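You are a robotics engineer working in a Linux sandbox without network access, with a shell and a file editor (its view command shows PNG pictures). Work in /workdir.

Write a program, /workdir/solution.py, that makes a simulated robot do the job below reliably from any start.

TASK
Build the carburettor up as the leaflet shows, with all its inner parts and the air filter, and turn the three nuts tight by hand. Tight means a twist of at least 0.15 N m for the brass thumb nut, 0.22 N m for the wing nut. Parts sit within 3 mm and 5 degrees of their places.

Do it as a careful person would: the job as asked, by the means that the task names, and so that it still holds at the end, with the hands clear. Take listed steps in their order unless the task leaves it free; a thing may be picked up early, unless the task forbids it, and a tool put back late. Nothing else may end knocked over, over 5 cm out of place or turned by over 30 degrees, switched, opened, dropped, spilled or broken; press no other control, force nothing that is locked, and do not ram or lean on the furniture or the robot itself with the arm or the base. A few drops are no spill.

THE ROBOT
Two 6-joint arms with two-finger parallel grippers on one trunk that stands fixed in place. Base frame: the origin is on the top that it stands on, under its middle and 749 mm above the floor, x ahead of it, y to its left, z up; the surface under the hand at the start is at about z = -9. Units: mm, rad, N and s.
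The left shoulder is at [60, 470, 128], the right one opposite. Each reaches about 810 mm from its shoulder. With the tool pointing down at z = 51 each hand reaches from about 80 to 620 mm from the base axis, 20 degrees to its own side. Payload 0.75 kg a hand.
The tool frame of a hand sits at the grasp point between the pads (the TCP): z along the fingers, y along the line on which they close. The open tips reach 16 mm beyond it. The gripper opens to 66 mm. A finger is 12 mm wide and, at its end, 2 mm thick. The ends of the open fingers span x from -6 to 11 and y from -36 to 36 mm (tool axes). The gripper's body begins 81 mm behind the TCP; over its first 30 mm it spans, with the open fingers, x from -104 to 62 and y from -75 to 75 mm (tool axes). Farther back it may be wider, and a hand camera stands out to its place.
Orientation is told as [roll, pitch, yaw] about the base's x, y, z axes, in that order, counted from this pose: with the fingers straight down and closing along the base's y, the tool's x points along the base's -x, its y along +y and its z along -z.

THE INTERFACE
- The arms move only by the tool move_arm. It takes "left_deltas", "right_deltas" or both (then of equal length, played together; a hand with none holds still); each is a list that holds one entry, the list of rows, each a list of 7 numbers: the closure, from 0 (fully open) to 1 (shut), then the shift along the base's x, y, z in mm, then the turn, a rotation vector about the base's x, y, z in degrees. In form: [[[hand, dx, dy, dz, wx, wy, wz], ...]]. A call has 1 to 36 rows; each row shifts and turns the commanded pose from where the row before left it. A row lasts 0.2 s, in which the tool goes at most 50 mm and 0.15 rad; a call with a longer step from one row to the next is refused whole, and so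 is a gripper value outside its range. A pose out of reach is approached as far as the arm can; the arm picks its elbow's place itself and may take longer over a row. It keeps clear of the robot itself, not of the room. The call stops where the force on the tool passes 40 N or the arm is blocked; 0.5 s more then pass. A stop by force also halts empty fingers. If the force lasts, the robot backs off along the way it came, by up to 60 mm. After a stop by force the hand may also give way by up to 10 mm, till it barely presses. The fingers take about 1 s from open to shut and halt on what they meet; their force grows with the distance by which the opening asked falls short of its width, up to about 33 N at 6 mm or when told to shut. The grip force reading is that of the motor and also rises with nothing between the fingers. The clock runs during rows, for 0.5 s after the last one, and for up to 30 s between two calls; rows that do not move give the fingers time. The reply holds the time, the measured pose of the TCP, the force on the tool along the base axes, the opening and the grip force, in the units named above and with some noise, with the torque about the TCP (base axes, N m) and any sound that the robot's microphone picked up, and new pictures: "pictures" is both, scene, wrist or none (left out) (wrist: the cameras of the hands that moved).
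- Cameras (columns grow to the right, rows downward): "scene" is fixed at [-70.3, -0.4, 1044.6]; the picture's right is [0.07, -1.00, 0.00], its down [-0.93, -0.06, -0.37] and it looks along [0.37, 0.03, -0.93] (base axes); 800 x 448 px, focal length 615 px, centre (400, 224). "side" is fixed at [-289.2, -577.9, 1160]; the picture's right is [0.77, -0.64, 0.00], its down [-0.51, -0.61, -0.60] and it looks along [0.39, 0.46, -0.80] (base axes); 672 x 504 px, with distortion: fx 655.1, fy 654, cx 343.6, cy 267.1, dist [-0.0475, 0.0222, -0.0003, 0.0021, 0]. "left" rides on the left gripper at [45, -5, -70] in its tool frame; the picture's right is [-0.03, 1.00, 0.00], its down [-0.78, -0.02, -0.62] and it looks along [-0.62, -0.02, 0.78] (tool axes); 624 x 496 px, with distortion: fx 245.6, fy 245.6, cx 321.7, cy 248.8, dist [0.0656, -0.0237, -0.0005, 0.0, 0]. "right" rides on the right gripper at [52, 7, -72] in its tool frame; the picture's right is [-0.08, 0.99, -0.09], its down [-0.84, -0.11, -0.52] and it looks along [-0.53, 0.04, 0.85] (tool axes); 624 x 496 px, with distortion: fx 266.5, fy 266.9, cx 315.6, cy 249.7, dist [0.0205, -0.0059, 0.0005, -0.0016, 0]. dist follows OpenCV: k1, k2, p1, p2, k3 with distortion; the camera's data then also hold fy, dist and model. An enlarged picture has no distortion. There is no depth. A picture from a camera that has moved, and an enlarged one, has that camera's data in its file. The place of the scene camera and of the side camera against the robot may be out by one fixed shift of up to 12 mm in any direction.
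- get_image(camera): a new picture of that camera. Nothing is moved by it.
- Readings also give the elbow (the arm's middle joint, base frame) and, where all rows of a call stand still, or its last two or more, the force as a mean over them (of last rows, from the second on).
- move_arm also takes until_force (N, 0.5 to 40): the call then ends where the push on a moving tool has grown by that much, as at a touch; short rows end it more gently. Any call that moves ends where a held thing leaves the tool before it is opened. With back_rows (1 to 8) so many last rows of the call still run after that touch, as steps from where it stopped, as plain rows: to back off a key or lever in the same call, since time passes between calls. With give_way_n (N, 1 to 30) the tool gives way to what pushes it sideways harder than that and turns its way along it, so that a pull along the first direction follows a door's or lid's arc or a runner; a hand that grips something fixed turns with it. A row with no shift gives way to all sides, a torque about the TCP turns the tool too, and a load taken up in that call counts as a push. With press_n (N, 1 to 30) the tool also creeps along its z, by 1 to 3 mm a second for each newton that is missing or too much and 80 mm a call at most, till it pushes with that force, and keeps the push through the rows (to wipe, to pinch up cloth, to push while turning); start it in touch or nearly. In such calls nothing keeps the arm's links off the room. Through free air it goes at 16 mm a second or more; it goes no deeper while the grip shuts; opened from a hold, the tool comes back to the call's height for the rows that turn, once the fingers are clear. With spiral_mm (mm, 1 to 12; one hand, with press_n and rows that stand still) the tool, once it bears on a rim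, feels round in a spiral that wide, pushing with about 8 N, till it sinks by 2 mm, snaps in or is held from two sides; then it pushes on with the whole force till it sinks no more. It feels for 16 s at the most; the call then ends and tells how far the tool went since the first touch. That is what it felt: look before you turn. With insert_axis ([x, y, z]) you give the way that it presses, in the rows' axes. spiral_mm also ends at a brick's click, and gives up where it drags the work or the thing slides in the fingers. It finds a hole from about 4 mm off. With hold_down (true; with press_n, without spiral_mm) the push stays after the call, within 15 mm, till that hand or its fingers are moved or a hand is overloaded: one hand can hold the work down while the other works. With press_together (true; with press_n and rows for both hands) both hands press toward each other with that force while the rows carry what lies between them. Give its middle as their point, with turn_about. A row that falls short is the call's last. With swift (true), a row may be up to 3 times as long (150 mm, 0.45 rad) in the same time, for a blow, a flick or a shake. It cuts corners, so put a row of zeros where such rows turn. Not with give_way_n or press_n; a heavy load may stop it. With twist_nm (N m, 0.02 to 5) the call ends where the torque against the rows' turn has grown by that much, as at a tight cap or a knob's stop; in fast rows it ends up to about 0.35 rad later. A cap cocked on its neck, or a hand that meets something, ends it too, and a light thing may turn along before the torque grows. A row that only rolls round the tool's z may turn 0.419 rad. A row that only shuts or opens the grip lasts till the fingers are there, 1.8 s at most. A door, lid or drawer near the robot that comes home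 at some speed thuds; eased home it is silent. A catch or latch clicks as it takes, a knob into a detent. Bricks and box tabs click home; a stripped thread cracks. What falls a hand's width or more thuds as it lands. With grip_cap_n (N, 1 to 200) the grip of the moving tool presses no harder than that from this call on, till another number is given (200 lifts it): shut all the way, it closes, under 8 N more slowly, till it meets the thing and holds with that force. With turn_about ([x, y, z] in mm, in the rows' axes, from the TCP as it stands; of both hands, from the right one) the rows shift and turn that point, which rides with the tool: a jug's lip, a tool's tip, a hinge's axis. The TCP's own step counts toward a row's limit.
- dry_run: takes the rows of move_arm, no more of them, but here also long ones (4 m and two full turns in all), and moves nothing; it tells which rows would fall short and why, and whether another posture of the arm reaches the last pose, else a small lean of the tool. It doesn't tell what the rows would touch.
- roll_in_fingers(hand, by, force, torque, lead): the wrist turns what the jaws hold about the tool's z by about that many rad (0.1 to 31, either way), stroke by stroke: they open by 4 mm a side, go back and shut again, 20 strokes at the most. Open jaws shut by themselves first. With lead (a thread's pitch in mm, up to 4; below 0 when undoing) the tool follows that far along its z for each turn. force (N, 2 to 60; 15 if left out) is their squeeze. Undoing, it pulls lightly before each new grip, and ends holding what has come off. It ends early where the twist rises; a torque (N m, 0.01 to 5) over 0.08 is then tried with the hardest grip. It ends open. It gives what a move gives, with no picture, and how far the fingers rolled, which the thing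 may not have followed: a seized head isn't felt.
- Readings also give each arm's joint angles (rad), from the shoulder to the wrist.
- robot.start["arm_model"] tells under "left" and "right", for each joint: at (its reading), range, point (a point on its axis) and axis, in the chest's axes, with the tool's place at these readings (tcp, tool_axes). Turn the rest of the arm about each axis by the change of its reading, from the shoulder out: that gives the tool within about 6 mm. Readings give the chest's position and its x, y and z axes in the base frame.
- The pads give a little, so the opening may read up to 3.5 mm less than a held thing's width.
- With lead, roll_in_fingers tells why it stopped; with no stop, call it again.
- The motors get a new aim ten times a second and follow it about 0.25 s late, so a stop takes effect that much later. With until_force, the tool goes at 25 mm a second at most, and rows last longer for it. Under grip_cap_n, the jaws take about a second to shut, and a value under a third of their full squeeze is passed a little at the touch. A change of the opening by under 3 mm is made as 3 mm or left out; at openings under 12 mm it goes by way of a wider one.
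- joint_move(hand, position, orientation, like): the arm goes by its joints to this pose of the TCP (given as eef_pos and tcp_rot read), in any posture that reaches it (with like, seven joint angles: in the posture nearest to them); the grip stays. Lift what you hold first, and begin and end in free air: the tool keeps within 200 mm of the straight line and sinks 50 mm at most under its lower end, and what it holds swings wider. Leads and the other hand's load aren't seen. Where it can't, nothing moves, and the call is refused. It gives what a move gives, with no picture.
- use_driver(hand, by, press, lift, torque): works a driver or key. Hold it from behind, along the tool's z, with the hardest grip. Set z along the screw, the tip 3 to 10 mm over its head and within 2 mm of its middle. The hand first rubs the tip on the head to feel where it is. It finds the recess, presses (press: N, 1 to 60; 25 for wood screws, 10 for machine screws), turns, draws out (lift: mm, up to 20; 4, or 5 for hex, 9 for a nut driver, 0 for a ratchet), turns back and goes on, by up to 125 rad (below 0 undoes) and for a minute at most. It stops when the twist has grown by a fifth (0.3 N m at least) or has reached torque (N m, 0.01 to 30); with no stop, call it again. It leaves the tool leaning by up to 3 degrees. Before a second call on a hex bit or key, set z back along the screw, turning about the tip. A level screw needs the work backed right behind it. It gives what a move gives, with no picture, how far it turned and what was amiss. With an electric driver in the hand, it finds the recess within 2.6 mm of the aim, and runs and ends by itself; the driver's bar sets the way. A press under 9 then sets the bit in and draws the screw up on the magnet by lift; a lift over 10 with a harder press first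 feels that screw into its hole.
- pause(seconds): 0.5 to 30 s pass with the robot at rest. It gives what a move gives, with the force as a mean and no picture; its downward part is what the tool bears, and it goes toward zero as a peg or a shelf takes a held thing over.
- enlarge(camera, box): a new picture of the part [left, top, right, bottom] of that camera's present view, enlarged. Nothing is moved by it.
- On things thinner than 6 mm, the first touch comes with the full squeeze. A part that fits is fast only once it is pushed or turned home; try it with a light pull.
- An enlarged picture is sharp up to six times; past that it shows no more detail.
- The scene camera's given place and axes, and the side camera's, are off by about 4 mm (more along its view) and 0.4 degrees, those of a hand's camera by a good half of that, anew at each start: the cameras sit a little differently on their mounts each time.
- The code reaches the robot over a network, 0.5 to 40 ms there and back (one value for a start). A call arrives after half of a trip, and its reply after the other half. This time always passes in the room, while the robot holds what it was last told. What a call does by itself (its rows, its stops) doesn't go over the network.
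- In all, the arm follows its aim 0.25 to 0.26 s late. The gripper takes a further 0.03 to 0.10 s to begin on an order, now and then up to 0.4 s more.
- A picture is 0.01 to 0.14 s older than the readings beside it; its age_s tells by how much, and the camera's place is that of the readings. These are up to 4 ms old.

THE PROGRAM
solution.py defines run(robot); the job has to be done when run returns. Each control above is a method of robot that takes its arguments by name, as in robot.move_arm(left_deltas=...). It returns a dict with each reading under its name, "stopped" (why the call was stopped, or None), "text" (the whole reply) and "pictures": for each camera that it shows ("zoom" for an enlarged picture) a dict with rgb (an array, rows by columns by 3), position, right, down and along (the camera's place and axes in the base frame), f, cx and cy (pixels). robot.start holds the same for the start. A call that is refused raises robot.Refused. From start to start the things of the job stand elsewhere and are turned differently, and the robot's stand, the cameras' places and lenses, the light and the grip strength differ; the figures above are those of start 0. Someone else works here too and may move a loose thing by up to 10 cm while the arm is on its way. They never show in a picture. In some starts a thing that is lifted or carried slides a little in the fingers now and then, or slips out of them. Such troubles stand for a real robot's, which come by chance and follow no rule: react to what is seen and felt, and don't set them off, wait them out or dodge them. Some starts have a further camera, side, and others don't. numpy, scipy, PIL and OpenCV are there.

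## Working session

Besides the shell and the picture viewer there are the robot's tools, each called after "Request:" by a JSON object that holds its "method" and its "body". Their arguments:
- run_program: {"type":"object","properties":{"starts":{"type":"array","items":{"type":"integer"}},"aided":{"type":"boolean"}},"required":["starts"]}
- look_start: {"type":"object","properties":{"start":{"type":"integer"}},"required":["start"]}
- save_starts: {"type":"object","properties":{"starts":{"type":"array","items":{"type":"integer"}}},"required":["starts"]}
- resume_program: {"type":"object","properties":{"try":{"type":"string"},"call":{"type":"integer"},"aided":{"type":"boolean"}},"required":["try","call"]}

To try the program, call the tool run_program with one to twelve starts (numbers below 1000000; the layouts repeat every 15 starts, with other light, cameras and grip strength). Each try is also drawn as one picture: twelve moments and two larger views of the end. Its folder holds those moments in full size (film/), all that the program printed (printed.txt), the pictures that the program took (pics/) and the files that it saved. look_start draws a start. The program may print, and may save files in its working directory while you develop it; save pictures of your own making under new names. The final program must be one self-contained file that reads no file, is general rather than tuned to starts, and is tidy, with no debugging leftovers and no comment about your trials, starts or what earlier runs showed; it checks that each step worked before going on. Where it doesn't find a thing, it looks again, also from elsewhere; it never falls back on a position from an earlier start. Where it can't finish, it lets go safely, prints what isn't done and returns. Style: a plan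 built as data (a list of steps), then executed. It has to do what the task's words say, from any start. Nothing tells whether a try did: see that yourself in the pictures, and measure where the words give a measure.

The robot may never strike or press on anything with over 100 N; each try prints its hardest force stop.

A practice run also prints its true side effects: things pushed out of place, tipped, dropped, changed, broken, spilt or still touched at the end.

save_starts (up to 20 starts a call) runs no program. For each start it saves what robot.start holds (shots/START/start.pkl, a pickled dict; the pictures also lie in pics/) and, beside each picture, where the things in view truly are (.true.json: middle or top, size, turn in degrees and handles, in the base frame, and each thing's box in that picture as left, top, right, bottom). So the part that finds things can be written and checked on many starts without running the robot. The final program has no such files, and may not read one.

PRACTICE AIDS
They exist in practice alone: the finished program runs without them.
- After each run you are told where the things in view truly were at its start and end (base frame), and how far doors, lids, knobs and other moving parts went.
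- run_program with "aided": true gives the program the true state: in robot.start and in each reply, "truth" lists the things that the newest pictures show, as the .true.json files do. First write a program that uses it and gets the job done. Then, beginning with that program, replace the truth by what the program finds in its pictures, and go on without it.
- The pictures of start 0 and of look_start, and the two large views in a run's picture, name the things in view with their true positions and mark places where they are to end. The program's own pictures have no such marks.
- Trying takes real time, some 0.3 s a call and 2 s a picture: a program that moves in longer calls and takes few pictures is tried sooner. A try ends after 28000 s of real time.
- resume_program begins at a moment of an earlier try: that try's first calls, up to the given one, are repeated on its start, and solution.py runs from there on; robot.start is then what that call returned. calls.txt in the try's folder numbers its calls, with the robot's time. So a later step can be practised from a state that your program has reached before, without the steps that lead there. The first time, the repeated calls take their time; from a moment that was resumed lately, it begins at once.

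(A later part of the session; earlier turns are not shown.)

Request:
{"method": "run_program", "body": {"starts": [150,151,152,153,154,155,157,159]}}

```text
start 150: the program ran to its end; ended at 2229 s after 1323 calls; force stops 0; side effects: none; picture: runs/036_start150/film.png
truly, at the start (base frame, mm): brass emulsion tube middle [250.0, 320.0, 13.0], turned -96.0 degrees; brass emulsion tube middle [246.0, 284.0, 13.0], turned -96.0 degrees; pump spring middle [242.0, 246.0, 3.0], turned -96.0 degrees; pump plunger middle [238.0, 209.0, 5.0], turned -96.0 degrees; fuel strainer middle [256.0, 412.0, 9.0], turned -95.0 degrees; grey choke tube middle [326.0, 205.0, 6.0], turned -94.0 degrees; grey choke tube middle [323.0, 267.0, 6.0], turned -100.0 degrees; booster venturi middle [333.0, 342.0, -2.0], turned -91.0 degrees; booster venturi middle [368.0, 430.0, -2.0], turned -94.0 degrees; brass float middle [421.0, 176.0, 6.0], turned -69.0 degrees; green gasket middle [228.0, -121.0, 2.0], turned -96.0 degrees; top cover middle [166.0, -316.0, 28.0], turned -118.0 degrees; filter element middle [445.0, 308.0, 10.0], turned -109.0 degrees; filter lid middle [409.0, -123.0, -1.0], turned -79.0 degrees; brass thumb nut middle [423.0, -258.0, 0.0], turned -90.0 degrees; brass thumb nut middle [378.0, -329.0, 0.0], turned -124.0 degrees
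truly, at the end (base frame, mm): brass emulsion tube middle [279.0, 72.0, 55.0], turned -65.0 degrees; brass emulsion tube middle [276.0, 48.0, 55.0], turned -38.0 degrees; pump spring middle [263.0, 9.0, 44.0], turned -100.0 degrees; pump plunger middle [263.0, 8.0, 64.0], turned -113.0 degrees; fuel strainer middle [273.0, 113.0, 54.0], turned 111.0 degrees; grey choke tube middle [250.0, 40.0, 51.0], turned -73.0 degrees; grey choke tube middle [254.0, 85.0, 51.0], turned -80.0 degrees; booster venturi middle [254.0, 85.0, 69.0], turned -95.0 degrees; booster venturi middle [250.0, 40.0, 69.0], turned 143.0 degrees; brass float middle [304.0, 58.0, 52.0], turned -96.0 degrees; green gasket middle [277.0, 60.0, 63.0], turned -96.0 degrees; top cover middle [259.0, 61.0, 102.0], turned -96.0 degrees; filter element middle [253.0, 61.0, 100.0], turned -127.0 degrees; filter lid middle [254.0, 62.0, 123.0], turned -53.0 degrees; brass thumb nut middle [316.0, 113.0, 85.0], turned 30.0 degrees; brass thumb nut middle [305.0, 0.0, 85.0], turned 96.0 degrees
The carburettor is built up.

start 151: the program ran to its end; ended at 3130 s after 1696 calls; force stops 0; side effects: none; picture: runs/036_start151/film.png
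truly, at the start (base frame, mm): brass emulsion tube middle [216.0, 371.0, 14.0], turned -103.0 degrees; brass emulsion tube middle [208.0, 338.0, 14.0], turned -103.0 degrees; pump spring middle [200.0, 304.0, 4.0], turned -103.0 degrees; pump plunger middle [192.0, 270.0, 7.0], turned -103.0 degrees; fuel strainer middle [140.0, 368.0, 10.0], turned -88.0 degrees; grey choke tube middle [122.0, 164.0, 7.0], turned -102.0 degrees; grey choke tube middle [140.0, 305.0, 7.0], turned -79.0 degrees; booster venturi middle [287.0, 381.0, 0.0], turned -105.0 degrees; booster venturi middle [306.0, 466.0, 0.0], turned -92.0 degrees; brass float middle [380.0, 223.0, 8.0], turned -119.0 degrees; green gasket middle [150.0, -63.0, 5.0], turned -111.0 degrees; top cover middle [50.0, -249.0, 29.0], turned -110.0 degrees; filter element middle [389.0, 387.0, 11.0], turned -94.0 degrees; filter lid middle [281.0, -81.0, 1.0], turned -108.0 degrees; brass thumb nut middle [384.0, -154.0, 2.0], turned -142.0 degrees; brass thumb nut middle [352.0, -250.0, 2.0], turned -86.0 degrees
truly, at the end (base frame, mm): brass emulsion tube middle [214.0, 125.0, 53.0], turned -87.0 degrees; brass emulsion tube middle [208.0, 103.0, 53.0], turned -10.0 degrees; pump spring middle [191.0, 68.0, 44.0], turned -73.0 degrees; pump plunger middle [190.0, 68.0, 61.0], turned -72.0 degrees; fuel strainer middle [213.0, 163.0, 53.0], turned -21.0 degrees; grey choke tube middle [192.0, 140.0, 50.0], turned -58.0 degrees; grey choke tube middle [183.0, 99.0, 50.0], turned -53.0 degrees; booster venturi middle [192.0, 140.0, 66.0], turned 136.0 degrees; booster venturi middle [183.0, 98.0, 66.0], turned 131.0 degrees; brass float middle [235.0, 107.0, 50.0], turned -104.0 degrees; green gasket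 middle [210.0, 114.0, 61.0], turned -103.0 degrees; top cover middle [-37.0, 153.0, 17.0], turned -159.0 degrees; filter element middle [389.0, 387.0, 11.0], turned -94.0 degrees; filter lid middle [281.0, -81.0, 1.0], turned -108.0 degrees; brass thumb nut middle [253.0, 158.0, 82.0], turned 84.0 degrees; brass thumb nut middle [228.0, 55.0, 82.0], turned -137.0 degrees
Trouble: the right arm did not get there (stopped in row 18 (right hand): the held thing left the tool; the commanded pose is now the measured one).
The thumb nut has slipped out over its seat.
Trouble: the thumb nut has turned in the fingers.
Trouble: the thumb nut has turned in the fingers.
Trouble: the thumb nut has turned in the fingers.
Trouble: the thumb nut has turned in the fingers.
Trouble: the thumb nut has turned in the fingers.
The thumb nut has slipped out over its seat.
Trouble: the thumb nut is not seen in its seat.
Not done: thumb nut, filter element, filter lid, wing nut.

start 152: the program ran to its end; ended at 1653 s after 1033 calls; force stops 0; side effects: none; picture: runs/036_start152/film.png
truly, at the start (base frame, mm): brass emulsion tube middle [220.0, 359.0, 14.0], turned -100.0 degrees; brass emulsion tube middle [214.0, 325.0, 14.0], turned -100.0 degrees; pump spring middle [207.0, 289.0, 4.0], turned -100.0 degrees; pump plunger middle [200.0, 253.0, 7.0], turned -100.0 degrees; fuel strainer middle [221.0, 472.0, 10.0], turned -136.0 degrees; grey choke tube middle [254.0, 222.0, 7.0], turned -98.0 degrees; grey choke tube middle [286.0, 272.0, 7.0], turned -90.0 degrees; booster venturi middle [310.0, 343.0, 0.0], turned -85.0 degrees; booster venturi middle [308.0, 435.0, 0.0], turned -104.0 degrees; brass float middle [383.0, 182.0, 8.0], turned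 -88.0 degrees; green gasket middle [163.0, -77.0, 4.0], turned -100.0 degrees; top cover middle [82.0, -254.0, 29.0], turned -91.0 degrees; filter element middle [411.0, 329.0, 11.0], turned -96.0 degrees; filter lid middle [337.0, -78.0, 1.0], turned -118.0 degrees; brass thumb nut middle [211.0, -233.0, 2.0], turned -85.0 degrees; brass thumb nut middle [394.0, -224.0, 2.0], turned -80.0 degrees
truly, at the end (base frame, mm): brass emulsion tube middle [229.0, 111.0, 55.0], turned -55.0 degrees; brass emulsion tube middle [225.0, 88.0, 55.0], turned -8.0 degrees; pump spring middle [208.0, 51.0, 45.0], turned -85.0 degrees; pump plunger middle [208.0, 52.0, 63.0], turned -84.0 degrees; fuel strainer middle [227.0, 152.0, 54.0], turned 110.0 degrees; grey choke tube middle [206.0, 126.0, 51.0], turned -80.0 degrees; grey choke tube middle [198.0, 82.0, 51.0], turned -102.0 degrees; booster venturi middle [198.0, 82.0, 68.0], turned -100.0 degrees; booster venturi middle [206.0, 126.0, 68.0], turned -100.0 degrees; brass float middle [254.0, 95.0, 52.0], turned -101.0 degrees; green gasket middle [226.0, 100.0, 63.0], turned -101.0 degrees; top cover middle [208.0, 102.0, 100.0], turned -100.0 degrees; filter element middle [202.0, 104.0, 98.0], turned 179.0 degrees; filter lid middle [202.0, 103.0, 121.0], turned -123.0 degrees; brass thumb nut middle [268.0, 148.0, 84.0], turned -3.0 degrees; brass thumb nut middle [248.0, 40.0, 84.0], turned 70.0 degrees
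Trouble: the choke tube is not where it was.
The carburettor is built up.

start 153: the program ran to its end; ended at 1812 s after 1063 calls; force stops 0; side effects: none; picture: runs/036_start153/film.png
truly, at the start (base frame, mm): brass emulsion tube middle [201.0, 261.0, 20.0], turned -84.0 degrees; brass emulsion tube middle [204.0, 227.0, 20.0], turned -84.0 degrees; pump spring middle [208.0, 191.0, 10.0], turned -101.0 degrees; pump plunger middle [213.0, 155.0, 12.0], turned -84.0 degrees; fuel strainer middle [149.0, 222.0, 16.0], turned -109.0 degrees; grey choke tube middle [183.0, 60.0, 13.0], turned -77.0 degrees; grey choke tube middle [288.0, 159.0, 13.0], turned -99.0 degrees; booster venturi middle [134.0, 282.0, 6.0], turned -62.0 degrees; booster venturi middle [312.0, 319.0, 6.0], turned -57.0 degrees; brass float middle [369.0, 57.0, 13.0], turned -91.0 degrees; green gasket middle [273.0, -172.0, 10.0], turned -84.0 degrees; top cover middle [225.0, -381.0, 35.0], turned -100.0 degrees; filter element middle [446.0, 262.0, 17.0], turned -94.0 degrees; filter lid middle [461.0, -137.0, 7.0], turned -113.0 degrees; brass thumb nut middle [343.0, -318.0, 8.0], turned -87.0 degrees; brass thumb nut middle [475.0, -304.0, 8.0], turned -64.0 degrees
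truly, at the end (base frame, mm): brass emulsion tube middle [281.0, 27.0, 60.0], turned 37.0 degrees; brass emulsion tube middle [284.0, 4.0, 60.0], turned 94.0 degrees; pump spring middle [278.0, -36.0, 50.0], turned -23.0 degrees; pump plunger middle [279.0, -36.0, 68.0], turned -10.0 degrees; fuel strainer middle [268.0, 64.0, 59.0], turned -72.0 degrees; grey choke tube middle [260.0, -9.0, 57.0], turned -94.0 degrees; grey choke tube middle [256.0, 34.0, 57.0], turned -80.0 degrees; booster venturi middle [261.0, -9.0, 73.0], turned 35.0 degrees; booster venturi middle [256.0, 34.0, 73.0], turned -83.0 degrees; brass float middle [309.0, 17.0, 57.0], turned -84.0 degrees; green gasket middle [281.0, 16.0, 68.0], turned -83.0 degrees; top cover middle [264.0, 14.0, 105.0], turned -84.0 degrees; filter element middle [258.0, 14.0, 103.0], turned -133.0 degrees; filter lid middle [258.0, 14.0, 125.0], turned -107.0 degrees; brass thumb nut middle [308.0, 73.0, 89.0], turned 165.0 degrees; brass thumb nut middle [320.0, -35.0, 89.0], turned 125.0 degrees
Trouble: the filter lid is not where it was.
The carburettor is built up.

start 154: the program ran to its end; ended at 1845 s after 1125 calls; force stops 0; side effects: none; picture: runs/036_start154/film.png
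truly, at the start (base frame, mm): brass emulsion tube middle [245.0, 323.0, 21.0], turned -95.0 degrees; brass emulsion tube middle [242.0, 289.0, 21.0], turned -95.0 degrees; pump spring middle [239.0, 252.0, 11.0], turned -95.0 degrees; pump plunger middle [237.0, 216.0, 13.0], turned -95.0 degrees; fuel strainer middle [146.0, 337.0, 16.0], turned -116.0 degrees; grey choke tube middle [298.0, 217.0, 14.0], turned -82.0 degrees; grey choke tube middle [172.0, 246.0, 14.0], turned -132.0 degrees; booster venturi middle [306.0, 342.0, 6.0], turned -81.0 degrees; booster venturi middle [419.0, 412.0, 6.0], turned -89.0 degrees; brass float middle [376.0, 162.0, 14.0], turned -79.0 degrees; green gasket middle [140.0, -95.0, 6.0], turned -102.0 degrees; top cover middle [212.0, -324.0, 36.0], turned -91.0 degrees; filter element middle [418.0, 310.0, 17.0], turned -90.0 degrees; filter lid middle [418.0, -15.0, 7.0], turned -106.0 degrees; brass thumb nut middle [318.0, -151.0, 8.0], turned -134.0 degrees; brass thumb nut middle [457.0, -186.0, 8.0], turned -79.0 degrees
truly, at the end (base frame, mm): brass emulsion tube middle [279.0, 78.0, 61.0], turned -46.0 degrees; brass emulsion tube middle [277.0, 55.0, 61.0], turned 175.0 degrees; pump spring middle [265.0, 16.0, 51.0], turned -97.0 degrees; pump plunger middle [264.0, 16.0, 69.0], turned -96.0 degrees; fuel strainer middle [273.0, 118.0, 61.0], turned -152.0 degrees; grey choke tube middle [252.0, 46.0, 58.0], turned -41.0 degrees; grey choke tube middle [255.0, 90.0, 58.0], turned -96.0 degrees; booster venturi middle [252.0, 46.0, 74.0], turned 145.0 degrees; booster venturi middle [255.0, 90.0, 74.0], turned -96.0 degrees; brass float middle [305.0, 64.0, 58.0], turned -94.0 degrees; green gasket middle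 [277.0, 66.0, 69.0], turned -95.0 degrees; top cover middle [259.0, 68.0, 106.0], turned -95.0 degrees; filter element middle [253.0, 69.0, 104.0], turned -108.0 degrees; filter lid middle [252.0, 69.0, 127.0], turned -110.0 degrees; brass thumb nut middle [305.0, 9.0, 90.0], turned -18.0 degrees; brass thumb nut middle [314.0, 118.0, 90.0], turned 84.0 degrees
The carburettor is built up.

start 155: the program ran to its end; ended at 1885 s after 1123 calls; force stops 0; side effects: none; picture: runs/036_start155/film.png
truly, at the start (base frame, mm): brass emulsion tube middle [257.0, 306.0, 20.0], turned -97.0 degrees; brass emulsion tube middle [253.0, 273.0, 20.0], turned -97.0 degrees; pump spring middle [249.0, 237.0, 10.0], turned -97.0 degrees; pump plunger middle [244.0, 202.0, 12.0], turned -97.0 degrees; fuel strainer middle [148.0, 377.0, 15.0], turned -124.0 degrees; grey choke tube middle [379.0, 66.0, 13.0], turned -69.0 degrees; grey choke tube middle [301.0, 188.0, 13.0], turned -82.0 degrees; booster venturi middle [310.0, 328.0, 6.0], turned -97.0 degrees; booster venturi middle [190.0, 352.0, 6.0], turned -100.0 degrees; brass float middle [402.0, 159.0, 13.0], turned -76.0 degrees; green gasket middle [227.0, -131.0, 10.0], turned -99.0 degrees; top cover middle [199.0, -334.0, 34.0], turned -80.0 degrees; filter element middle [411.0, 278.0, 16.0], turned -97.0 degrees; filter lid middle [370.0, -124.0, 6.0], turned -99.0 degrees; brass thumb nut middle [418.0, -222.0, 7.0], turned -83.0 degrees; brass thumb nut middle [337.0, -317.0, 7.0], turned -117.0 degrees
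truly, at the end (base frame, mm): brass emulsion tube middle [280.0, 60.0, 59.0], turned -8.0 degrees; brass emulsion tube middle [278.0, 38.0, 59.0], turned 24.0 degrees; pump spring middle [263.0, 1.0, 49.0], turned -73.0 degrees; pump plunger middle [264.0, 1.0, 67.0], turned -53.0 degrees; fuel strainer middle [276.0, 100.0, 58.0], turned -83.0 degrees; grey choke tube middle [252.0, 31.0, 56.0], turned 42.0 degrees; grey choke tube middle [257.0, 74.0, 56.0], turned -48.0 degrees; booster venturi middle [252.0, 31.0, 72.0], turned -97.0 degrees; booster venturi middle [258.0, 73.0, 72.0], turned -97.0 degrees; brass float middle [305.0, 44.0, 56.0], turned -97.0 degrees; green gasket middle [279.0, 49.0, 67.0], turned -97.0 degrees; top cover middle [261.0, 51.0, 103.0], turned -97.0 degrees; filter element middle [254.0, 53.0, 101.0], turned -177.0 degrees; filter lid middle [255.0, 53.0, 123.0], turned -87.0 degrees; brass thumb nut middle [316.0, 98.0, 88.0], turned -168.0 degrees; brass thumb nut middle [303.0, -8.0, 88.0], turned -110.0 degrees
Trouble: the gasket is not seen in its seat.
The carburettor is built up.

start 157: the program ran to its end; ended at 2236 s after 1334 calls; force stops 0; side effects: none; picture: runs/036_start157/film.png
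truly, at the start (base frame, mm): brass emulsion tube middle [289.0, 335.0, 15.0], turned -97.0 degrees; brass emulsion tube middle [285.0, 302.0, 15.0], turned -97.0 degrees; pump spring middle [281.0, 267.0, 5.0], turned -97.0 degrees; pump plunger middle [276.0, 231.0, 7.0], turned -97.0 degrees; fuel strainer middle [237.0, 419.0, 11.0], turned -133.0 degrees; grey choke tube middle [324.0, 218.0, 8.0], turned -94.0 degrees; grey choke tube middle [336.0, 281.0, 8.0], turned -105.0 degrees; booster venturi middle [402.0, 302.0, 1.0], turned -102.0 degrees; booster venturi middle [469.0, 328.0, 1.0], turned -132.0 degrees; brass float middle [489.0, 99.0, 8.0], turned -110.0 degrees; green gasket middle [258.0, -102.0, 5.0], turned -97.0 degrees; top cover middle [228.0, -317.0, 29.0], turned -113.0 degrees; filter element middle [515.0, 222.0, 11.0], turned -103.0 degrees; filter lid middle [468.0, -75.0, 2.0], turned -78.0 degrees; brass thumb nut middle [469.0, -206.0, 3.0], turned -61.0 degrees; brass thumb nut middle [360.0, -208.0, 3.0], turned -121.0 degrees
truly, at the end (base frame, mm): brass emulsion tube middle [313.0, 90.0, 54.0], turned -80.0 degrees; brass emulsion tube middle [310.0, 67.0, 54.0], turned 143.0 degrees; pump spring middle [296.0, 30.0, 44.0], turned -124.0 degrees; pump plunger middle [297.0, 30.0, 62.0], turned -110.0 degrees; fuel strainer middle [308.0, 129.0, 53.0], turned 117.0 degrees; grey choke tube middle [290.0, 103.0, 51.0], turned -117.0 degrees; grey choke tube middle [285.0, 60.0, 51.0], turned -98.0 degrees; booster venturi middle [290.0, 103.0, 67.0], turned 144.0 degrees; booster venturi middle [285.0, 61.0, 67.0], turned 144.0 degrees; brass float middle [338.0, 74.0, 51.0], turned -97.0 degrees; green gasket middle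 [310.0, 79.0, 62.0], turned -97.0 degrees; top cover middle [294.0, 81.0, 98.0], turned -97.0 degrees; filter element middle [288.0, 82.0, 96.0], turned -109.0 degrees; filter lid middle [288.0, 82.0, 118.0], turned -68.0 degrees; brass thumb nut middle [336.0, 22.0, 82.0], turned 51.0 degrees; brass thumb nut middle [349.0, 127.0, 82.0], turned 15.0 degrees
The carburettor is built up.

start 159: the program ran to its end; ended at 2039 s after 1189 calls; force stops 0; side effects: none; picture: runs/036_start159/film.png
truly, at the start (base frame, mm): brass emulsion tube middle [257.0, 283.0, 20.0], turned -96.0 degrees; brass emulsion tube middle [253.0, 248.0, 20.0], turned -96.0 degrees; pump spring middle [249.0, 211.0, 10.0], turned -96.0 degrees; pump plunger middle [245.0, 174.0, 12.0], turned -96.0 degrees; fuel strainer middle [249.0, 394.0, 16.0], turned -62.0 degrees; grey choke tube middle [392.0, 45.0, 13.0], turned -86.0 degrees; grey choke tube middle [306.0, 151.0, 13.0], turned -112.0 degrees; booster venturi middle [324.0, 257.0, 6.0], turned -87.0 degrees; booster venturi middle [339.0, 391.0, 6.0], turned -92.0 degrees; brass float middle [417.0, 150.0, 13.0], turned -70.0 degrees; green gasket middle [200.0, -154.0, 10.0], turned -99.0 degrees; top cover middle [219.0, -353.0, 35.0], turned -74.0 degrees; filter element middle [424.0, 271.0, 17.0], turned -97.0 degrees; filter lid middle [370.0, -166.0, 7.0], turned -89.0 degrees; brass thumb nut middle [406.0, -285.0, 8.0], turned -104.0 degrees; brass thumb nut middle [471.0, -279.0, 8.0], turned -104.0 degrees
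truly, at the end (base frame, mm): brass emulsion tube middle [284.0, 36.0, 61.0], turned -81.0 degrees; brass emulsion tube middle [282.0, 12.0, 61.0], turned 179.0 degrees; pump spring middle [268.0, -26.0, 51.0], turned -115.0 degrees; pump plunger middle [268.0, -27.0, 69.0], turned -125.0 degrees; fuel strainer middle [279.0, 77.0, 61.0], turned -173.0 degrees; grey choke tube middle [255.0, 4.0, 58.0], turned 1.0 degrees; grey choke tube middle [260.0, 49.0, 58.0], turned -55.0 degrees; booster venturi middle [255.0, 5.0, 75.0], turned 144.0 degrees; booster venturi middle [260.0, 49.0, 75.0], turned 144.0 degrees; brass float middle [311.0, 19.0, 58.0], turned -97.0 degrees; green gasket middle [282.0, 24.0, 69.0], turned -96.0 degrees; top cover middle [264.0, 26.0, 107.0], turned -96.0 degrees; filter element middle [257.0, 26.0, 105.0], turned -100.0 degrees; filter lid middle [257.0, 26.0, 128.0], turned -46.0 degrees; brass thumb nut middle [321.0, 75.0, 91.0], turned -167.0 degrees; brass thumb nut middle [309.0, -35.0, 91.0], turned -140.0 degrees
The carburettor is built up.
```

```bash
cd /workdir; ./lg 036_start151 1 11 13 | cut -c1-170 | grep -v twist | head -90
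```

```text
561|STEP 11 top cover t=715 cpu=118
561|  plan top cover 1.98 right [ 2. -0.42 1.2 -0.69 0.54 1.33] tilt 27.65
563|  pic 257 inspect top cover 0.75 [-2.2 5.79 -1.32 0.91 0.02 -0.39]
566|  pic 258 inspect top cover 0.74 [-0.67 0.11 0.06 -0.08 0.07 0.21]
572|  shut 36.70 of 36.19
575|    TEXT stopped in row 18 (right hand): the held thing left the tool; the commanded pose is now the measured one ['heard: thud', 'stopped in row 18 (right hand): the
575|MISHAP the right arm did not get there (stopped in row 18 (right hand): the held thing left the tool; the commanded pose is now the measured one)
576|  lost at [167.42 87.94 225.52] 0.00
587|  surprise left 27.13
593|  surprise left 79.44
599|  TRACE 1 cpu=124
599|  fallen top cover 6115 [0.15 0.1 0.09 0.08 0.13 0.13 0.08 0.1 0.07 0.08 0.09 0.09 0.12 0.08 0.07 0.09 0.15 0.06]
599|  pic 264 trace 0.15 [184.04 119.78 93.92] lean 2
601|  pic 265 search [] [[ 108. -50. -6.] [ 70. 35. -6.] [ 102. -178. -6.]]
620|  TRACE 2 cpu=146
620|  fallen top cover 1481 [0.08 0.06 0.07 0.05 0.06 0.06 0.07 0.06 0.06 0.06 0.07 0.06 0.06 0.06 0.07 0.06 0.13 0.05]
620|  pic 268 trace 0.13 [182.84 117.1 98.4 ] lean 3
639|  TRACE 3 cpu=172
639|  fallen top cover 1573 [0.05 0.05 0.06 0.05 0.06 0.04 0.05 0.05 0.04 0.05 0.06 0.04 0.07 0.06 0.06 0.04 0.15 0.01]
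639|  pic 271 trace 0.15 [184.29 114.15 96.46] lean 8
657|  TRACE 4 cpu=196
657|  fallen top cover 516 [0.03 0.02 0.03 0.03 0.03 0.02 0.03 0.03 0.03 0.03 0.02 0.03 0.03 0.03 0.03 0.03 0. 0.01]
657|  pic 274 trace 0.03 [ 112.76 -171.29 52.89] lean 25
659|  pic 275 search [] [[378. -60. -6.]]
677|  TRACE 5 cpu=215
677|  fallen top cover 1573 [0.06 0.06 0.07 0.05 0.05 0.06 0.08 0.05 0.06 0.05 0.06 0.05 0.05 0.06 0.06 0.07 0.17 0.04]
677|  pic 278 trace 0.17 [183.17 118.9 90.96] lean 10
699|  pic 279 search [(0.26)] [[-48. 145. -6.] [-32. 205. -6.] [388. 355. -6.]]
699|  pic 280 search [(0.26)] [[ -35. 212. -6.] [ 360. 380. -6.] [ 535. -128. -6.]]
701|  pic 281 confirm top cover 0.15 [-64.6 176.24 -6.5 ]
719|  TRACE 6 cpu=244
719|  fallen top cover 1573 [0.08 0.08 0.08 0.09 0.07 0.08 0.07 0.08 0.09 0.07 0.08 0.09 0.09 0.05 0.08 0.05 0. 0.05]
719|  pic 284 trace 0.09 [-60.38 151.11 44.76] lean 25
737|  TRACE 7 cpu=261
737|  fallen top cover 1573 [0.15 0.11 0.1 0.1 0.11 0.08 0.11 0.15 0.12 0.08 0.09 0.08 0.1 0.1 0.1 0.1 0. 0.08]
737|  pic 287 trace 0.15 [-50.75 172.15 53.47] lean 21
755|  TRACE 8 cpu=279
755|  fallen top cover 1524 [0.07 0.06 0.06 0.07 0.06 0.08 0.08 0.08 0.09 0.08 0.07 0.08 0.05 0.08 0.07 0.04 0. 0.04]
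755|  pic 290 trace 0.09 [369.16 361.14 48.23] lean 20
773|  TRACE 9 cpu=297
773|  fallen top cover 1573 [0.05 0.06 0.05 0.05 0.05 0.06 0.06 0.06 0.05 0.05 0.06 0.05 0.05 0.06 0.05 0.05 0. 0.01]
773|  pic 293 trace 0.06 [ 555.98 -127.82 51.52] lean 27
775|  pic 294 search [] [[ 72. 18. -6.] [-18. 178. -6.] [ 98. -45. -6.]]
777|  pic 295 search [] [[ 82. -130. -6.] [ 55. -70. -6.] [ 28. -218. -6.]]
796|  TRACE 10 cpu=321
796|  fallen top cover 961 [0.03 0.04 0.04 0.04 0.04 0.04 0.05 0.04 0.04 0.04 0.04 0.04 0.04 0.04 0.04 0.04 0. 0.02]
796|  pic 298 trace 0.05 [ 105.62 -126.54 44.42] lean 23
814|  TRACE 11 cpu=339
814|  fallen top cover 1573 [0.06 0.07 0.06 0.06 0.06 0.04 0.05 0.05 0.05 0.06 0.05 0.06 0.05 0.06 0.06 0.05 0. 0.02]
814|  pic 301 trace 0.07 [ 76.18 -76.33 36.43] lean 16
832|  TRACE 12 cpu=359
832|  fallen top cover 331 [0.02 0.02 0.02 0.02 0.02 0.02 0.02 0.02 0.02 0.02 0.02 0.02 0.02 0.02 0.02 0.02 0. 0.01]
832|  pic 304 trace 0.02 [ 25.39 -256.78 50.4 ] lean 25
834|  pic 305 search [] [[425. 32. -6.] [442. 110. -6.] [385. -22. -6.]]
854|  TRACE 13 cpu=380
854|  fallen top cover 1476 [0.03 0.03 0.05 0.03 0.01 0.02 0.01 0.01 0.01 0.01 0.01 0.02 0.01 0.01 0.01 0.01 0. 0. ]
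854|  pic 308 trace 0.05 [424.64 25.26 51.45] lean 31
872|  TRACE 14 cpu=400
872|  fallen top cover 1498 [0.02 0.02 0.02 0.02 0.02 0.01 0.01 0.01 0.01 0.01 0.01 0.01 0.01 0.01 0.01 0.01 0. 0. ]
872|  pic 311 trace 0.02 [453.77 111.42 32.73] lean 31
874|  pic 312 search [] [[ 412. -40. -6.] [ 442. -112. -6.] [ 428. 65. -6.]]
893|  TRACE 15 cpu=424
893|  fallen top cover 1573 [0.03 0.03 0.03 0.03 0.03 0.02 0.03 0.03 0.03 0.01 0.03 0.03 0.02 0.03 0.03 0.03 0. 0. ]
893|  pic 315 trace 0.03 [ 430.46 -133.62 46.02] lean 25
895|  pic 316 search [] [[ 22. 235. -6.] [105. 108. -6.] [-32. 185. -6.]]
913|  TRACE 16 cpu=447
913|  fallen top cover 1573 [0.07 0.08 0.06 0.06 0.08 0.07 0.08 0.06 0.07 0.06 0.07 0.07 0.07 0.04 0.06 0.07 0. 0.03]
913|  pic 319 trace 0.08 [ 6.77 198.75 51.85] lean 22
931|  TRACE 17 cpu=475
931|  fallen top cover 1571 [0.05 0.05 0.05 0.05 0.04 0.05 0.04 0.04 0.05 0.05 0.05 0.05 0.05 0.05 0.04 0.05 0.15 0.04]
931|  pic 322 trace 0.15 [184.48 119.18 91.05] lean 1
933|  pic 323 search [] [[375. 398. -6.] [150. 182. -6.]]
951|  surprise left 49.86
951|  TRACE 18 cpu=508
951|  fallen top cover 1564 [0.08 0.07 0.06 0.07 0.05 0.09 0.05 0.09 0.05 0.05 0.07 0.1 0.05 0.05 0.06 0.05 0.12 0.04]
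951|  pic 329 trace 0.12 [183.07 120.52 95.36] lean 1
953|  pic 330 search [] [[ 68. -90. -6.] [ 112. -10. -6.] [ 130. -105. -6.]]
971|  TRACE 19 cpu=539
971|  fallen top cover 1332 [0.06 0.06 0.07 0.06 0.07 0.05 0.06 0.06 0.06 0.07 0.07 0.06 0.06 0.07 0.05 0.07 0. 0.04]
971|  pic 333 trace 0.07 [ 132.47 -101.07 41.73] lean 12
973|  pic 334 search [] [[412. -35. -6.]]
975|  pic 335 search [] [[322. 18. -6.] [268. 75. -6.] [422. 65. -6.]]
995|  TRACE 20 cpu=565
995|  fallen top cover 1573 [0.06 0.06 0.05 0.06 0.05 0.06 0.05 0.06 0.03 0.05 0.05 0.05 0.05 0.05 0.06 0.07 0.43 0.03]
995|  pic 338 trace 0.43 [184.54 117.68 96.61] lean 2
1014|  TRACE 21 cpu=593
1014|  fallen top cover 1558 [0.03 0.04 0.03 0.03 0.03 0.03 0.03 0.01 0.04 0.05 0.04 0.03 0.03 0.03 0.03 0.03 0.19 0.01]
1014|  pic 341 trace 0.19 [180.68 116.85 101.36] lean 2
1016|  pic 342 search [(0.25)] [[ 410. -28. -6.] [ 430. 35. -6.] [ 322. -160. -6.]]
1018|  pic 343 confirm top cover 0.11 [507.61 -92.92 -9.13]
```

View /workdir/runs/036_start151/film.png

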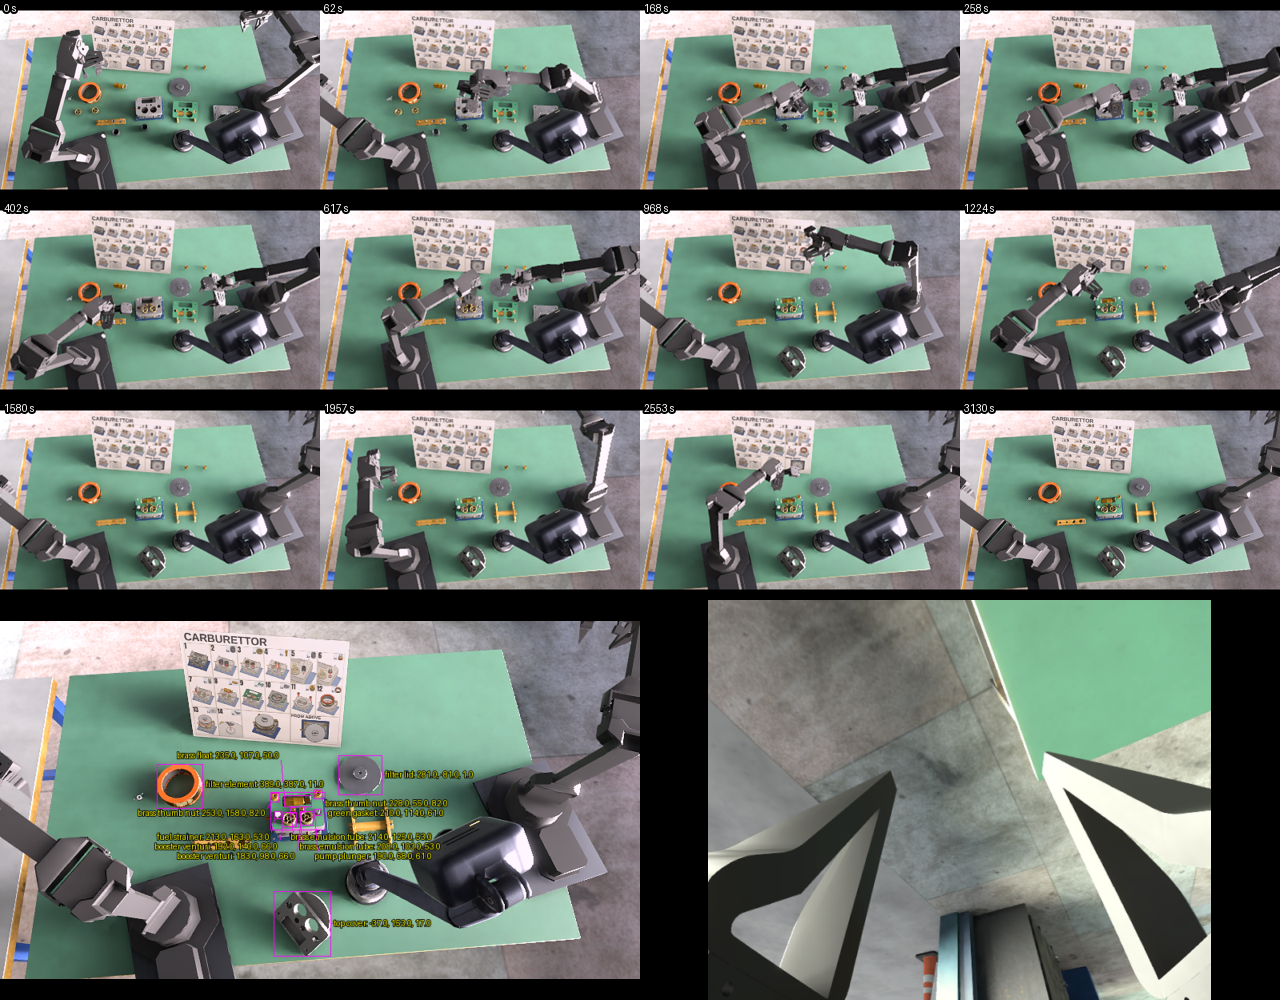

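```bash
cd /workdir && cat dev/slips.py | head -30; python dev/slips.py 20 | cut -c1-200 | tail -40; sed -n 570,580p runs/036_start151/calls.txt | cut -c1-300
```

```text
import glob,re,sys
n=0
for f in sorted(glob.glob('/workdir/runs/*/log.txt')):
    run=f.split('/')[-2]
    if int(run[:3])<int(sys.argv[1]): continue
    L=open(f).read()
    if 'DROP' in L: continue
    parts=re.split(r'\|STEP ',L)[1:]; n+=len(parts)-1
    for i,p in enumerate(parts):
        if re.search('held thing left|lost at',p):
            ok=i<len(parts)-1 or 'RESULT 0' in p
            lost=re.findall(r'lost at (\[.*?\])',p); tr=re.findall(r'^1\|\d+\|  pic \d+ trace (\S+ \[.*?\] lean \d+)',p,re.M)
            print(run,p.split(' t=')[0],'OK' if ok else 'FAIL',re.findall(r'shut (\S+ of \S+)',p)[:1],lost[:1],tr[:1],len(tr))
print(n,'steps')
021_start0 13 thumb nut FAIL ['17.30 of 19.30'] ['[311.02 113.34 68.19]'] [] 0
021_start3 9 float FAIL ['25.10 of 25.39'] ['[312.81 19.45 71.95]'] [] 0
023_start109 2 booster venturi OK ['32.60 of 33.69'] ['[413.93 416.21 20.17]'] [] 0
023_start109 13 thumb nut FAIL ['16.80 of 18.57'] ['[ 461.96 -179.38 23.34]'] [] 0
023_start110 10 gasket FAIL ['19.40 of 19.66'] ['[277.31 45.84 129.28]'] [] 0
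023_start111 16 wing nut FAIL ['0.00 of 13.85'] ['[196.49 394.06 -7.52]'] [] 0
027_start129 5 emulsion tube OK ['0.00 of 11.72'] ['[258.56 286.26 10.32]'] ['0.69 [259.51 283.04 20.75] lean 4'] 1
027_start129 6 pump spring FAIL ['0.00 of 15.13'] ['[247.68 217.64 12.66]'] ['0.46 [255.53 209.21 16.74] lean 61'] 13
027_start131 0 choke tube OK ['0.00 of 34.11'] ['[399.68 18.33 -1.19]'] ['0.34 [326.18 -15.92 27.86] lean 72'] 1
027_start131 4 emulsion tube OK ['0.00 of 11.72'] ['[203.74 202.05 4.11]'] ['0.71 [197.95 237.77 12.25] lean 1'] 1
027_start131 5 emulsion tube FAIL ['0.00 of 11.72'] ['[202.06 173.68 -8.26]'] ['0.39 [369.36 154.14 -0.72] lean 74'] 3
028_start131 0 choke tube OK ['32.30 of 34.21'] ['[402.99 13.77 14.96]'] ['0.82 [398.68 9.51 9.71] lean 2'] 1
028_start133 6 pump spring FAIL ['0.00 of 15.07'] ['[244.12 135.51 1.13]'] ['0.71 [238.35 127.06 9.41] lean 4'] 2
029_start135 13 thumb nut FAIL ['18.70 of 19.24'] ['[206.98 117.46 110.76]'] ['0.57 [ 83.29 185.72 -1.13] lean 89'] 2
029_start147 14 filter element OK ['13.70 of 13.20'] ['[441.6 193.21 20.79]'] ['0.76 [440.99 194.69 13.88] lean 1'] 1
029_start148 9 float FAIL ['29.00 of 26.66'] ['[110.38 1.09 17.39]'] [] 0
034_start156 15 filter lid OK ['34.70 of 34.93'] ['[ 390.24 -102.71 109.18]'] ['0.87 [387.94 -99.8 -3.44] lean 1'] 1
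034_start156 16 wing nut FAIL ['30.20 of 31.22'] ['[196.99 383.05 64.43]'] ['0.31 [167.91 464.26 5.31] lean 101'] 7
034_start158 10 gasket OK ['19.50 of 19.87'] [] [] 0
034_start160 12 thumb nut OK ['17.10 of 18.88'] ['[145.67 -46.3 14.1 ]'] ['0.72 [145.79 -47.11 -0.58] lean 1'] 1
036_start151 11 top cover OK ['36.70 of 36.19'] ['[167.42 87.94 225.52]'] ['0.15 [184.04 119.78 93.92] lean 2'] 31
036_start151 12 thumb nut OK ['16.20 of 18.00'] [] [] 0
036_start151 13 thumb nut FAIL ['16.20 of 18.00'] [] [] 0
594 steps
570 730.5 s move_arm
571 732.6 s move_arm
572 734.0 s move_arm
573 735.7 s move_arm
574 742.1 s move_arm
575 746.9 s move_arm
576 748.9 s pause
577 749.6 s move_arm
578 751.0 s move_arm
579 753.9 s move_arm
580 755.1 s move_arm
```

```bash
cd /workdir && cat src/50_arm.py
```

```text
# ---------------------------------------------------------------------------------------------
# One arm. Its joints sag, and friction holds each of them until the command leads it by some
# slack. So moves are planned for the joints, and each command is given the lead that it needs.
# ---------------------------------------------------------------------------------------------

WIDE_OPEN = 66.0
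FAST, SLOW, CREEP = 34.0, 8.0, 3.0
DOWN = [0, 0, -1]
STIFFNESS = 1.3
FINGERTIP = np.array([3.4, 0, 16])

# What makes up the lead: usual values and their deviations, in thousandths.
LEAD_TERMS = {
    "aim": ([0] * 6, [3000, 3000, 7000, 12, 12, 8]),
    "rest": ([0, 4, 11.4, 0, 0, 0], [1, 3, 3, 1, 1, 1]),
    "slack": ([2, 14, 7, 2.3, 3.5, 2], [1, 4, 2, 1, 1.2, 1]),
    "sag": ([0, -58, -59, -60, -60, 0], [0, 12, 5, 20, 20, 0]),
    "load": ([0, -40, -60, -150, -150, 0], [0, 30, 40, 100, 100, 0]),
}


class Mishap(Exception):
    """Something did not go as it should; the step may be tried again."""


class Missing(Mishap):
    """A thing is not to be found, from any side."""


class Lead:
    """How far each joint's command has to lead it: a linear model under a Kalman filter."""

    def __init__(self, side):
        usual, deviations = np.array(list(LEAD_TERMS.values())).transpose(1, 0, 2).reshape(2, -1) / 1000
        self.side, self.state, self.spread = side, usual, np.diag(deviations ** 2)

    def forget_aim(self, doubt):
        """The aim that the robot holds is now known only this well, from 0 (exactly) to 1."""
        self.state[:6] = self.spread[:6] = self.spread[:, :6] = 0
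        self.spread[:6, :6] = np.diag(doubt * np.array(LEAD_TERMS["aim"][1]) / 1000) ** 2

    def terms(self, joints, way, weight):
        at_tips, levers = jacobian(self.side, joints), -jacobian(self.side, joints, (0, 0, -100))[2] / 1000
        friction = np.array([1, 0.2 + 2 * abs(levers[1]), 1, 1, 1, 1])
        return np.hstack([np.linalg.pinv(at_tips), np.eye(6), np.diag(way * friction), np.diag(levers),
                          np.diag(-weight * at_tips[2] / 1000)])

    def learn(self, terms, leads, noise, travelled):
        self.spread[6:12, 6:12] += np.eye(6) * 1e-6 * min(0.1 + 3 * travelled, 2)
        expected = terms @ self.spread @ terms.T + np.eye(len(leads)) * noise ** 2
        gain = self.spread @ terms.T @ np.linalg.inv(expected)
        self.state = self.state + gain @ (leads - terms @ self.state)
        self.spread = self.spread - gain @ terms @ self.spread


class Arm:
    def __init__(self, robot, side, calibration):
        self.robot, self.side, self.calibration = robot, side, calibration
        self.read(robot.start)
        self.aim, self.lead, self.way = read_pose(robot.start, side), Lead(side), np.zeros(6)
        self.closure = float(np.clip(1 - self.gap / WIDE_OPEN, 0, 1))
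        self.moment, self.halt, self.load = 0, None, None

    def read(self, reply):
        self.joints = joints_for(self.side, read_pose(reply, self.side))
        self.gap, self.touches = reply[self.side + "_finger_gap"], reply[self.side + "_force"][2] > 16

    def offsets(self, joints):
        return self.calibration.offsets(self.side, joints, self.moment)

    @property
    def tool(self):
        """Where the tool truly is."""
        return tool_at(self.side, self.joints + self.offsets(self.joints))

    def joints_at(self, tool):
        """What the joints read when the tool truly has this pose."""
        joints = joints_for(self.side, tool)
        return joints - self.offsets(joints - self.offsets(joints))

    def after(self, reply, pressed=False):
        """Takes in the reply to a move. After a stop or a press the robot has an aim of its own."""
        self.read(reply)
        self.moment += 1
        dbg_reply(self, reply)  #D
        self.halt = reply["stopped"] or ("out of reach" if "out of reach" in reply["text"] else None)
        if pressed or self.halt:
            self.lead.forget_aim(1.0)
            self.aim = self.easy_aim(self.joints) if self.halt else read_pose(reply, self.side)
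            self.way = np.zeros(6)

    def easy_aim(self, joints):
        """The aim under which the arm rests in this posture and pushes on nothing."""
        return tool_at(self.side, joints + self.lead.terms(joints, np.zeros(6), 0) @ self.lead.state)

    def fix_aim(self):
        """Rows only shift the aim; a move by the joints sets it, so that it is known exactly."""
        angles = Rotation.from_matrix((self.aim @ FINGERS_DOWN)[:3, :3]).as_euler("xyz")
        with suppress(self.robot.Refused):
            reply = self.robot.joint_move(hand=self.side, position=self.aim[:3, 3].tolist(),
                                          orientation=angles.tolist())
            self.lead.forget_aim(0.02)
            self.after(reply)

    def send(self, aims, **options):
        """Commands the aims one after the other, in rows that are short enough."""
        rows, starts = [], []
        for aim in aims:
            change = difference(aim, self.aim)
            rolls = norm(change[:3]) < 0.04 and norm(np.cross(change[3:], aim[:3, 2])) < 0.001
            for left in range(int(max(norm(change[:3]) / 48, norm(change[3:]) / (0.4 if rolls else 0.145))) + 1, 0, -1):
                shift, turn = (difference(aim, self.aim) / left).reshape(2, 3)
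                shift, turn = shift.round(1), turn.round(4)
                rows.append([self.closure, *shift.tolist(), *(turn / DEG).tolist()])
                starts.append(self.aim)
                self.aim = nudged(self.aim, np.r_[shift, turn])
        for first in range(0, len(rows), 36):
            try:
                reply = self.robot.move_arm(**{self.side + "_deltas": [rows[first:first + 36]]}, **options)
            except self.robot.Refused as refusal:
                self.aim = starts[first]
                raise Mishap(f"a move of the {self.side} arm was refused ({refusal})") from refusal
            self.after(reply, "press_n" in options)
            if self.halt:
                break
        return reply

    def follow(self, path, careful=True, free=True):
        """Takes the joints along the path, a row for each entry. A free move touches nothing."""
        command, start, joints, aims = joints_for(self.side, self.aim), self.joints, self.joints, []
        weight, run = self.load.kind.weight if self.load else 0.0, np.zeros(6)
        for target in path:
            moving = np.abs(target - joints) > 4e-4
            turning = moving & (np.sign(target - joints) != self.way)
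            self.way = np.where(moving, np.sign(target - joints), self.way)
            terms = self.lead.terms(target, self.way, weight)
            lead, run = terms @ self.lead.state, run * ~turning + moving * np.abs(target - joints)
            if careful and turning.any():
                aims.append(tool_at(self.side, np.where(moving, joints + lead, command)))
            command, joints = np.where(moving, target + lead, command), np.where(moving, target, joints)
            aims.append(tool_at(self.side, command))
        self.send(aims + aims[-1:])
        if self.halt:
            raise Mishap(f"the {self.side} arm did not get there ({self.halt})")
        dbg("   follow", self.side[0], len(aims), "miss", difference(tool_at(self.side, self.joints), tool_at(self.side, joints))[:3], "q", 1e3 * (joints - self.joints), "way", self.way * (run > 0), "aim", self.lead.state[:6] * [1, 1, 1, 1e3, 1e3, 1e3], level=2)  #D
        dbg_data("follow", self.side, command, self.joints, self.way, run, weight, careful, free, self.lead.state.copy())  #D
        if free and not self.touches and np.abs(joints - self.joints).max() < 0.08:
            self.lead.learn(terms[run > 0.003], (command - self.joints)[run > 0.003],
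                            0.002 if careful else 0.003, norm(joints - start))

    def slide(self, goal, step=SLOW, free=True):
        """Moves the tool in a straight line, by so many mm a row. Returns what is left to go."""
        start = self.tool
        change, offsets = difference(goal, start), self.offsets(self.joints)
        count = int(max(norm(change[:3]), 150 * norm(change[3:])) / step) + 1
        self.follow([joints_for(self.side, nudged(start, change * (k + 1) / count)) - offsets
                     for k in range(count)], free=free)
        return difference(goal, tool_at(self.side, self.joints + offsets))

    def rise(self, height, step=SLOW, free=True):
        return self.slide(raised(self.tool, height), step, free)

    def run_up(self, goal):
        """A change of posture that lifts the tool off the goal and in which every joint takes part."""
        joints = joints_for(self.side, goal)

        def enough(change):
            return np.sign(change + 0.001) * np.maximum(np.abs(change), 0.007)

        change = enough(joints_for(self.side, raised(goal, 7)) - joints)
        slopes = jacobian(self.side, joints, (0, 0, 25))[:2]
        change[3:5] -= np.linalg.solve(slopes[:, 3:5], slopes @ change)
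        return enough(change)

    def settle(self, goal, within):
        """Brings the tool to the goal. Short steps stick, so each try starts afresh from above."""
        target, back = self.joints_at(goal), self.run_up(goal)
        if norm(difference(goal, self.tool)[:3]) > 15:
            self.slide(raised(goal, 7), 1.5 * SLOW)
        for attempt in range(5):
            self.follow([target + share * back for share in (1, 1, 0.66, 0.33, 0)])
            left = difference(tool_at(self.side, target), tool_at(self.side, self.joints))
            if left[2] < -5.5 and self.touches:
                self.rise(25, free=False)
                raise Mishap(f"something is in the way of the {self.side} hand")
            if max(norm(left[:2]), abs(left[2]) / 3) < within * (1 + attempt / 4) or self.touches:
                break
        dbg("  settled", attempt + 1, left[:3], level=2)  #D

    def leeway(self, tools):
        """By how much the robot would let the tool go on towards the arm's foot after these poses."""
        inward = unit((SHOULDERS[self.side] - tools[-1][:3, 3]) * (1, 1, 0))
        path = [self.joints_at(tool) for tool in tools + [pose(inward * 2 * k) @ tools[-1] for k in range(1, 9)]]
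        path = list(np.linspace(self.joints, path[0], 5)[1:-1]) + path
        aims = [self.aim] + [self.easy_aim(joints) for joints in path]
        rows = [[self.closure, *(difference(b, a) / np.repeat([1, DEG], 3)).tolist()] for a, b in zip(aims, aims[1:])]
        try:
            text = self.robot.dry_run(**{self.side + "_deltas": [rows]})["text"]
        except self.robot.Refused:
            return 0
        listed = text.partition("fall short:")[2].partition("(")[0] if "robot's body" in text else ""
        short = map(int, re.findall(r"\d+", listed))
        return 2 * (min((row for row in short if row > 3), default=len(rows) + 1) - len(tools) - 4)

    def feel_for_hole(self):
        """Presses down in a small spiral, and eases off again."""
        self.send([self.aim] * 12, press_n=8, insert_axis=DOWN, spiral_mm=2)
        dbg("  pressed", self.tool[:3, 3])  #D
        if not self.halt:
            self.send([self.aim] * 8, press_n=1, insert_axis=DOWN)

    def push(self, goal, force):
        """Pushes down to the goal with about this force, and counters the drift of the soft joints."""
        depth = self.tool[2, 3] - goal[2, 3] + force / STIFFNESS
        for down in [2] * int(depth / 2) + [0]:
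            drift = difference(goal, self.tool) * (1, 1, 0, 1, 1, 0)
            self.send([nudged(raised(self.aim, -down), drift)])
            dbg("    push", difference(self.tool, goal) * [1, 1, 1, 57, 57, 57], level=2)  #D
            if self.halt:
                break
        self.relax()

    def relax(self):
        self.way = np.zeros(6)
        self.send([self.easy_aim(self.joints)])

    def roll(self, angle, step=0.39, **options):
        """Turns the tool about its own axis. Returns the torque that opposes a clockwise turn."""
        turns = np.linspace(0, angle, int(abs(angle) / step) + 2)[1:]
        reply = self.send([self.aim @ upright(yaw=turn) for turn in turns], **options)
        self.way[5] = 0
        return -self.tool[:3, 2] @ reply[self.side + "_ft_torque"]

    def holds(self, width):
        return width - 4.5 < self.gap < width + 2.5

    def open_to(self, gap):
        self.closure = float(np.clip(1 - gap / WIDE_OPEN, 0, 1))
        self.send([self.aim])

    def shut(self, squeeze):
        self.closure = 1.0
        self.send([self.aim] * 3, grip_cap_n=squeeze)
```

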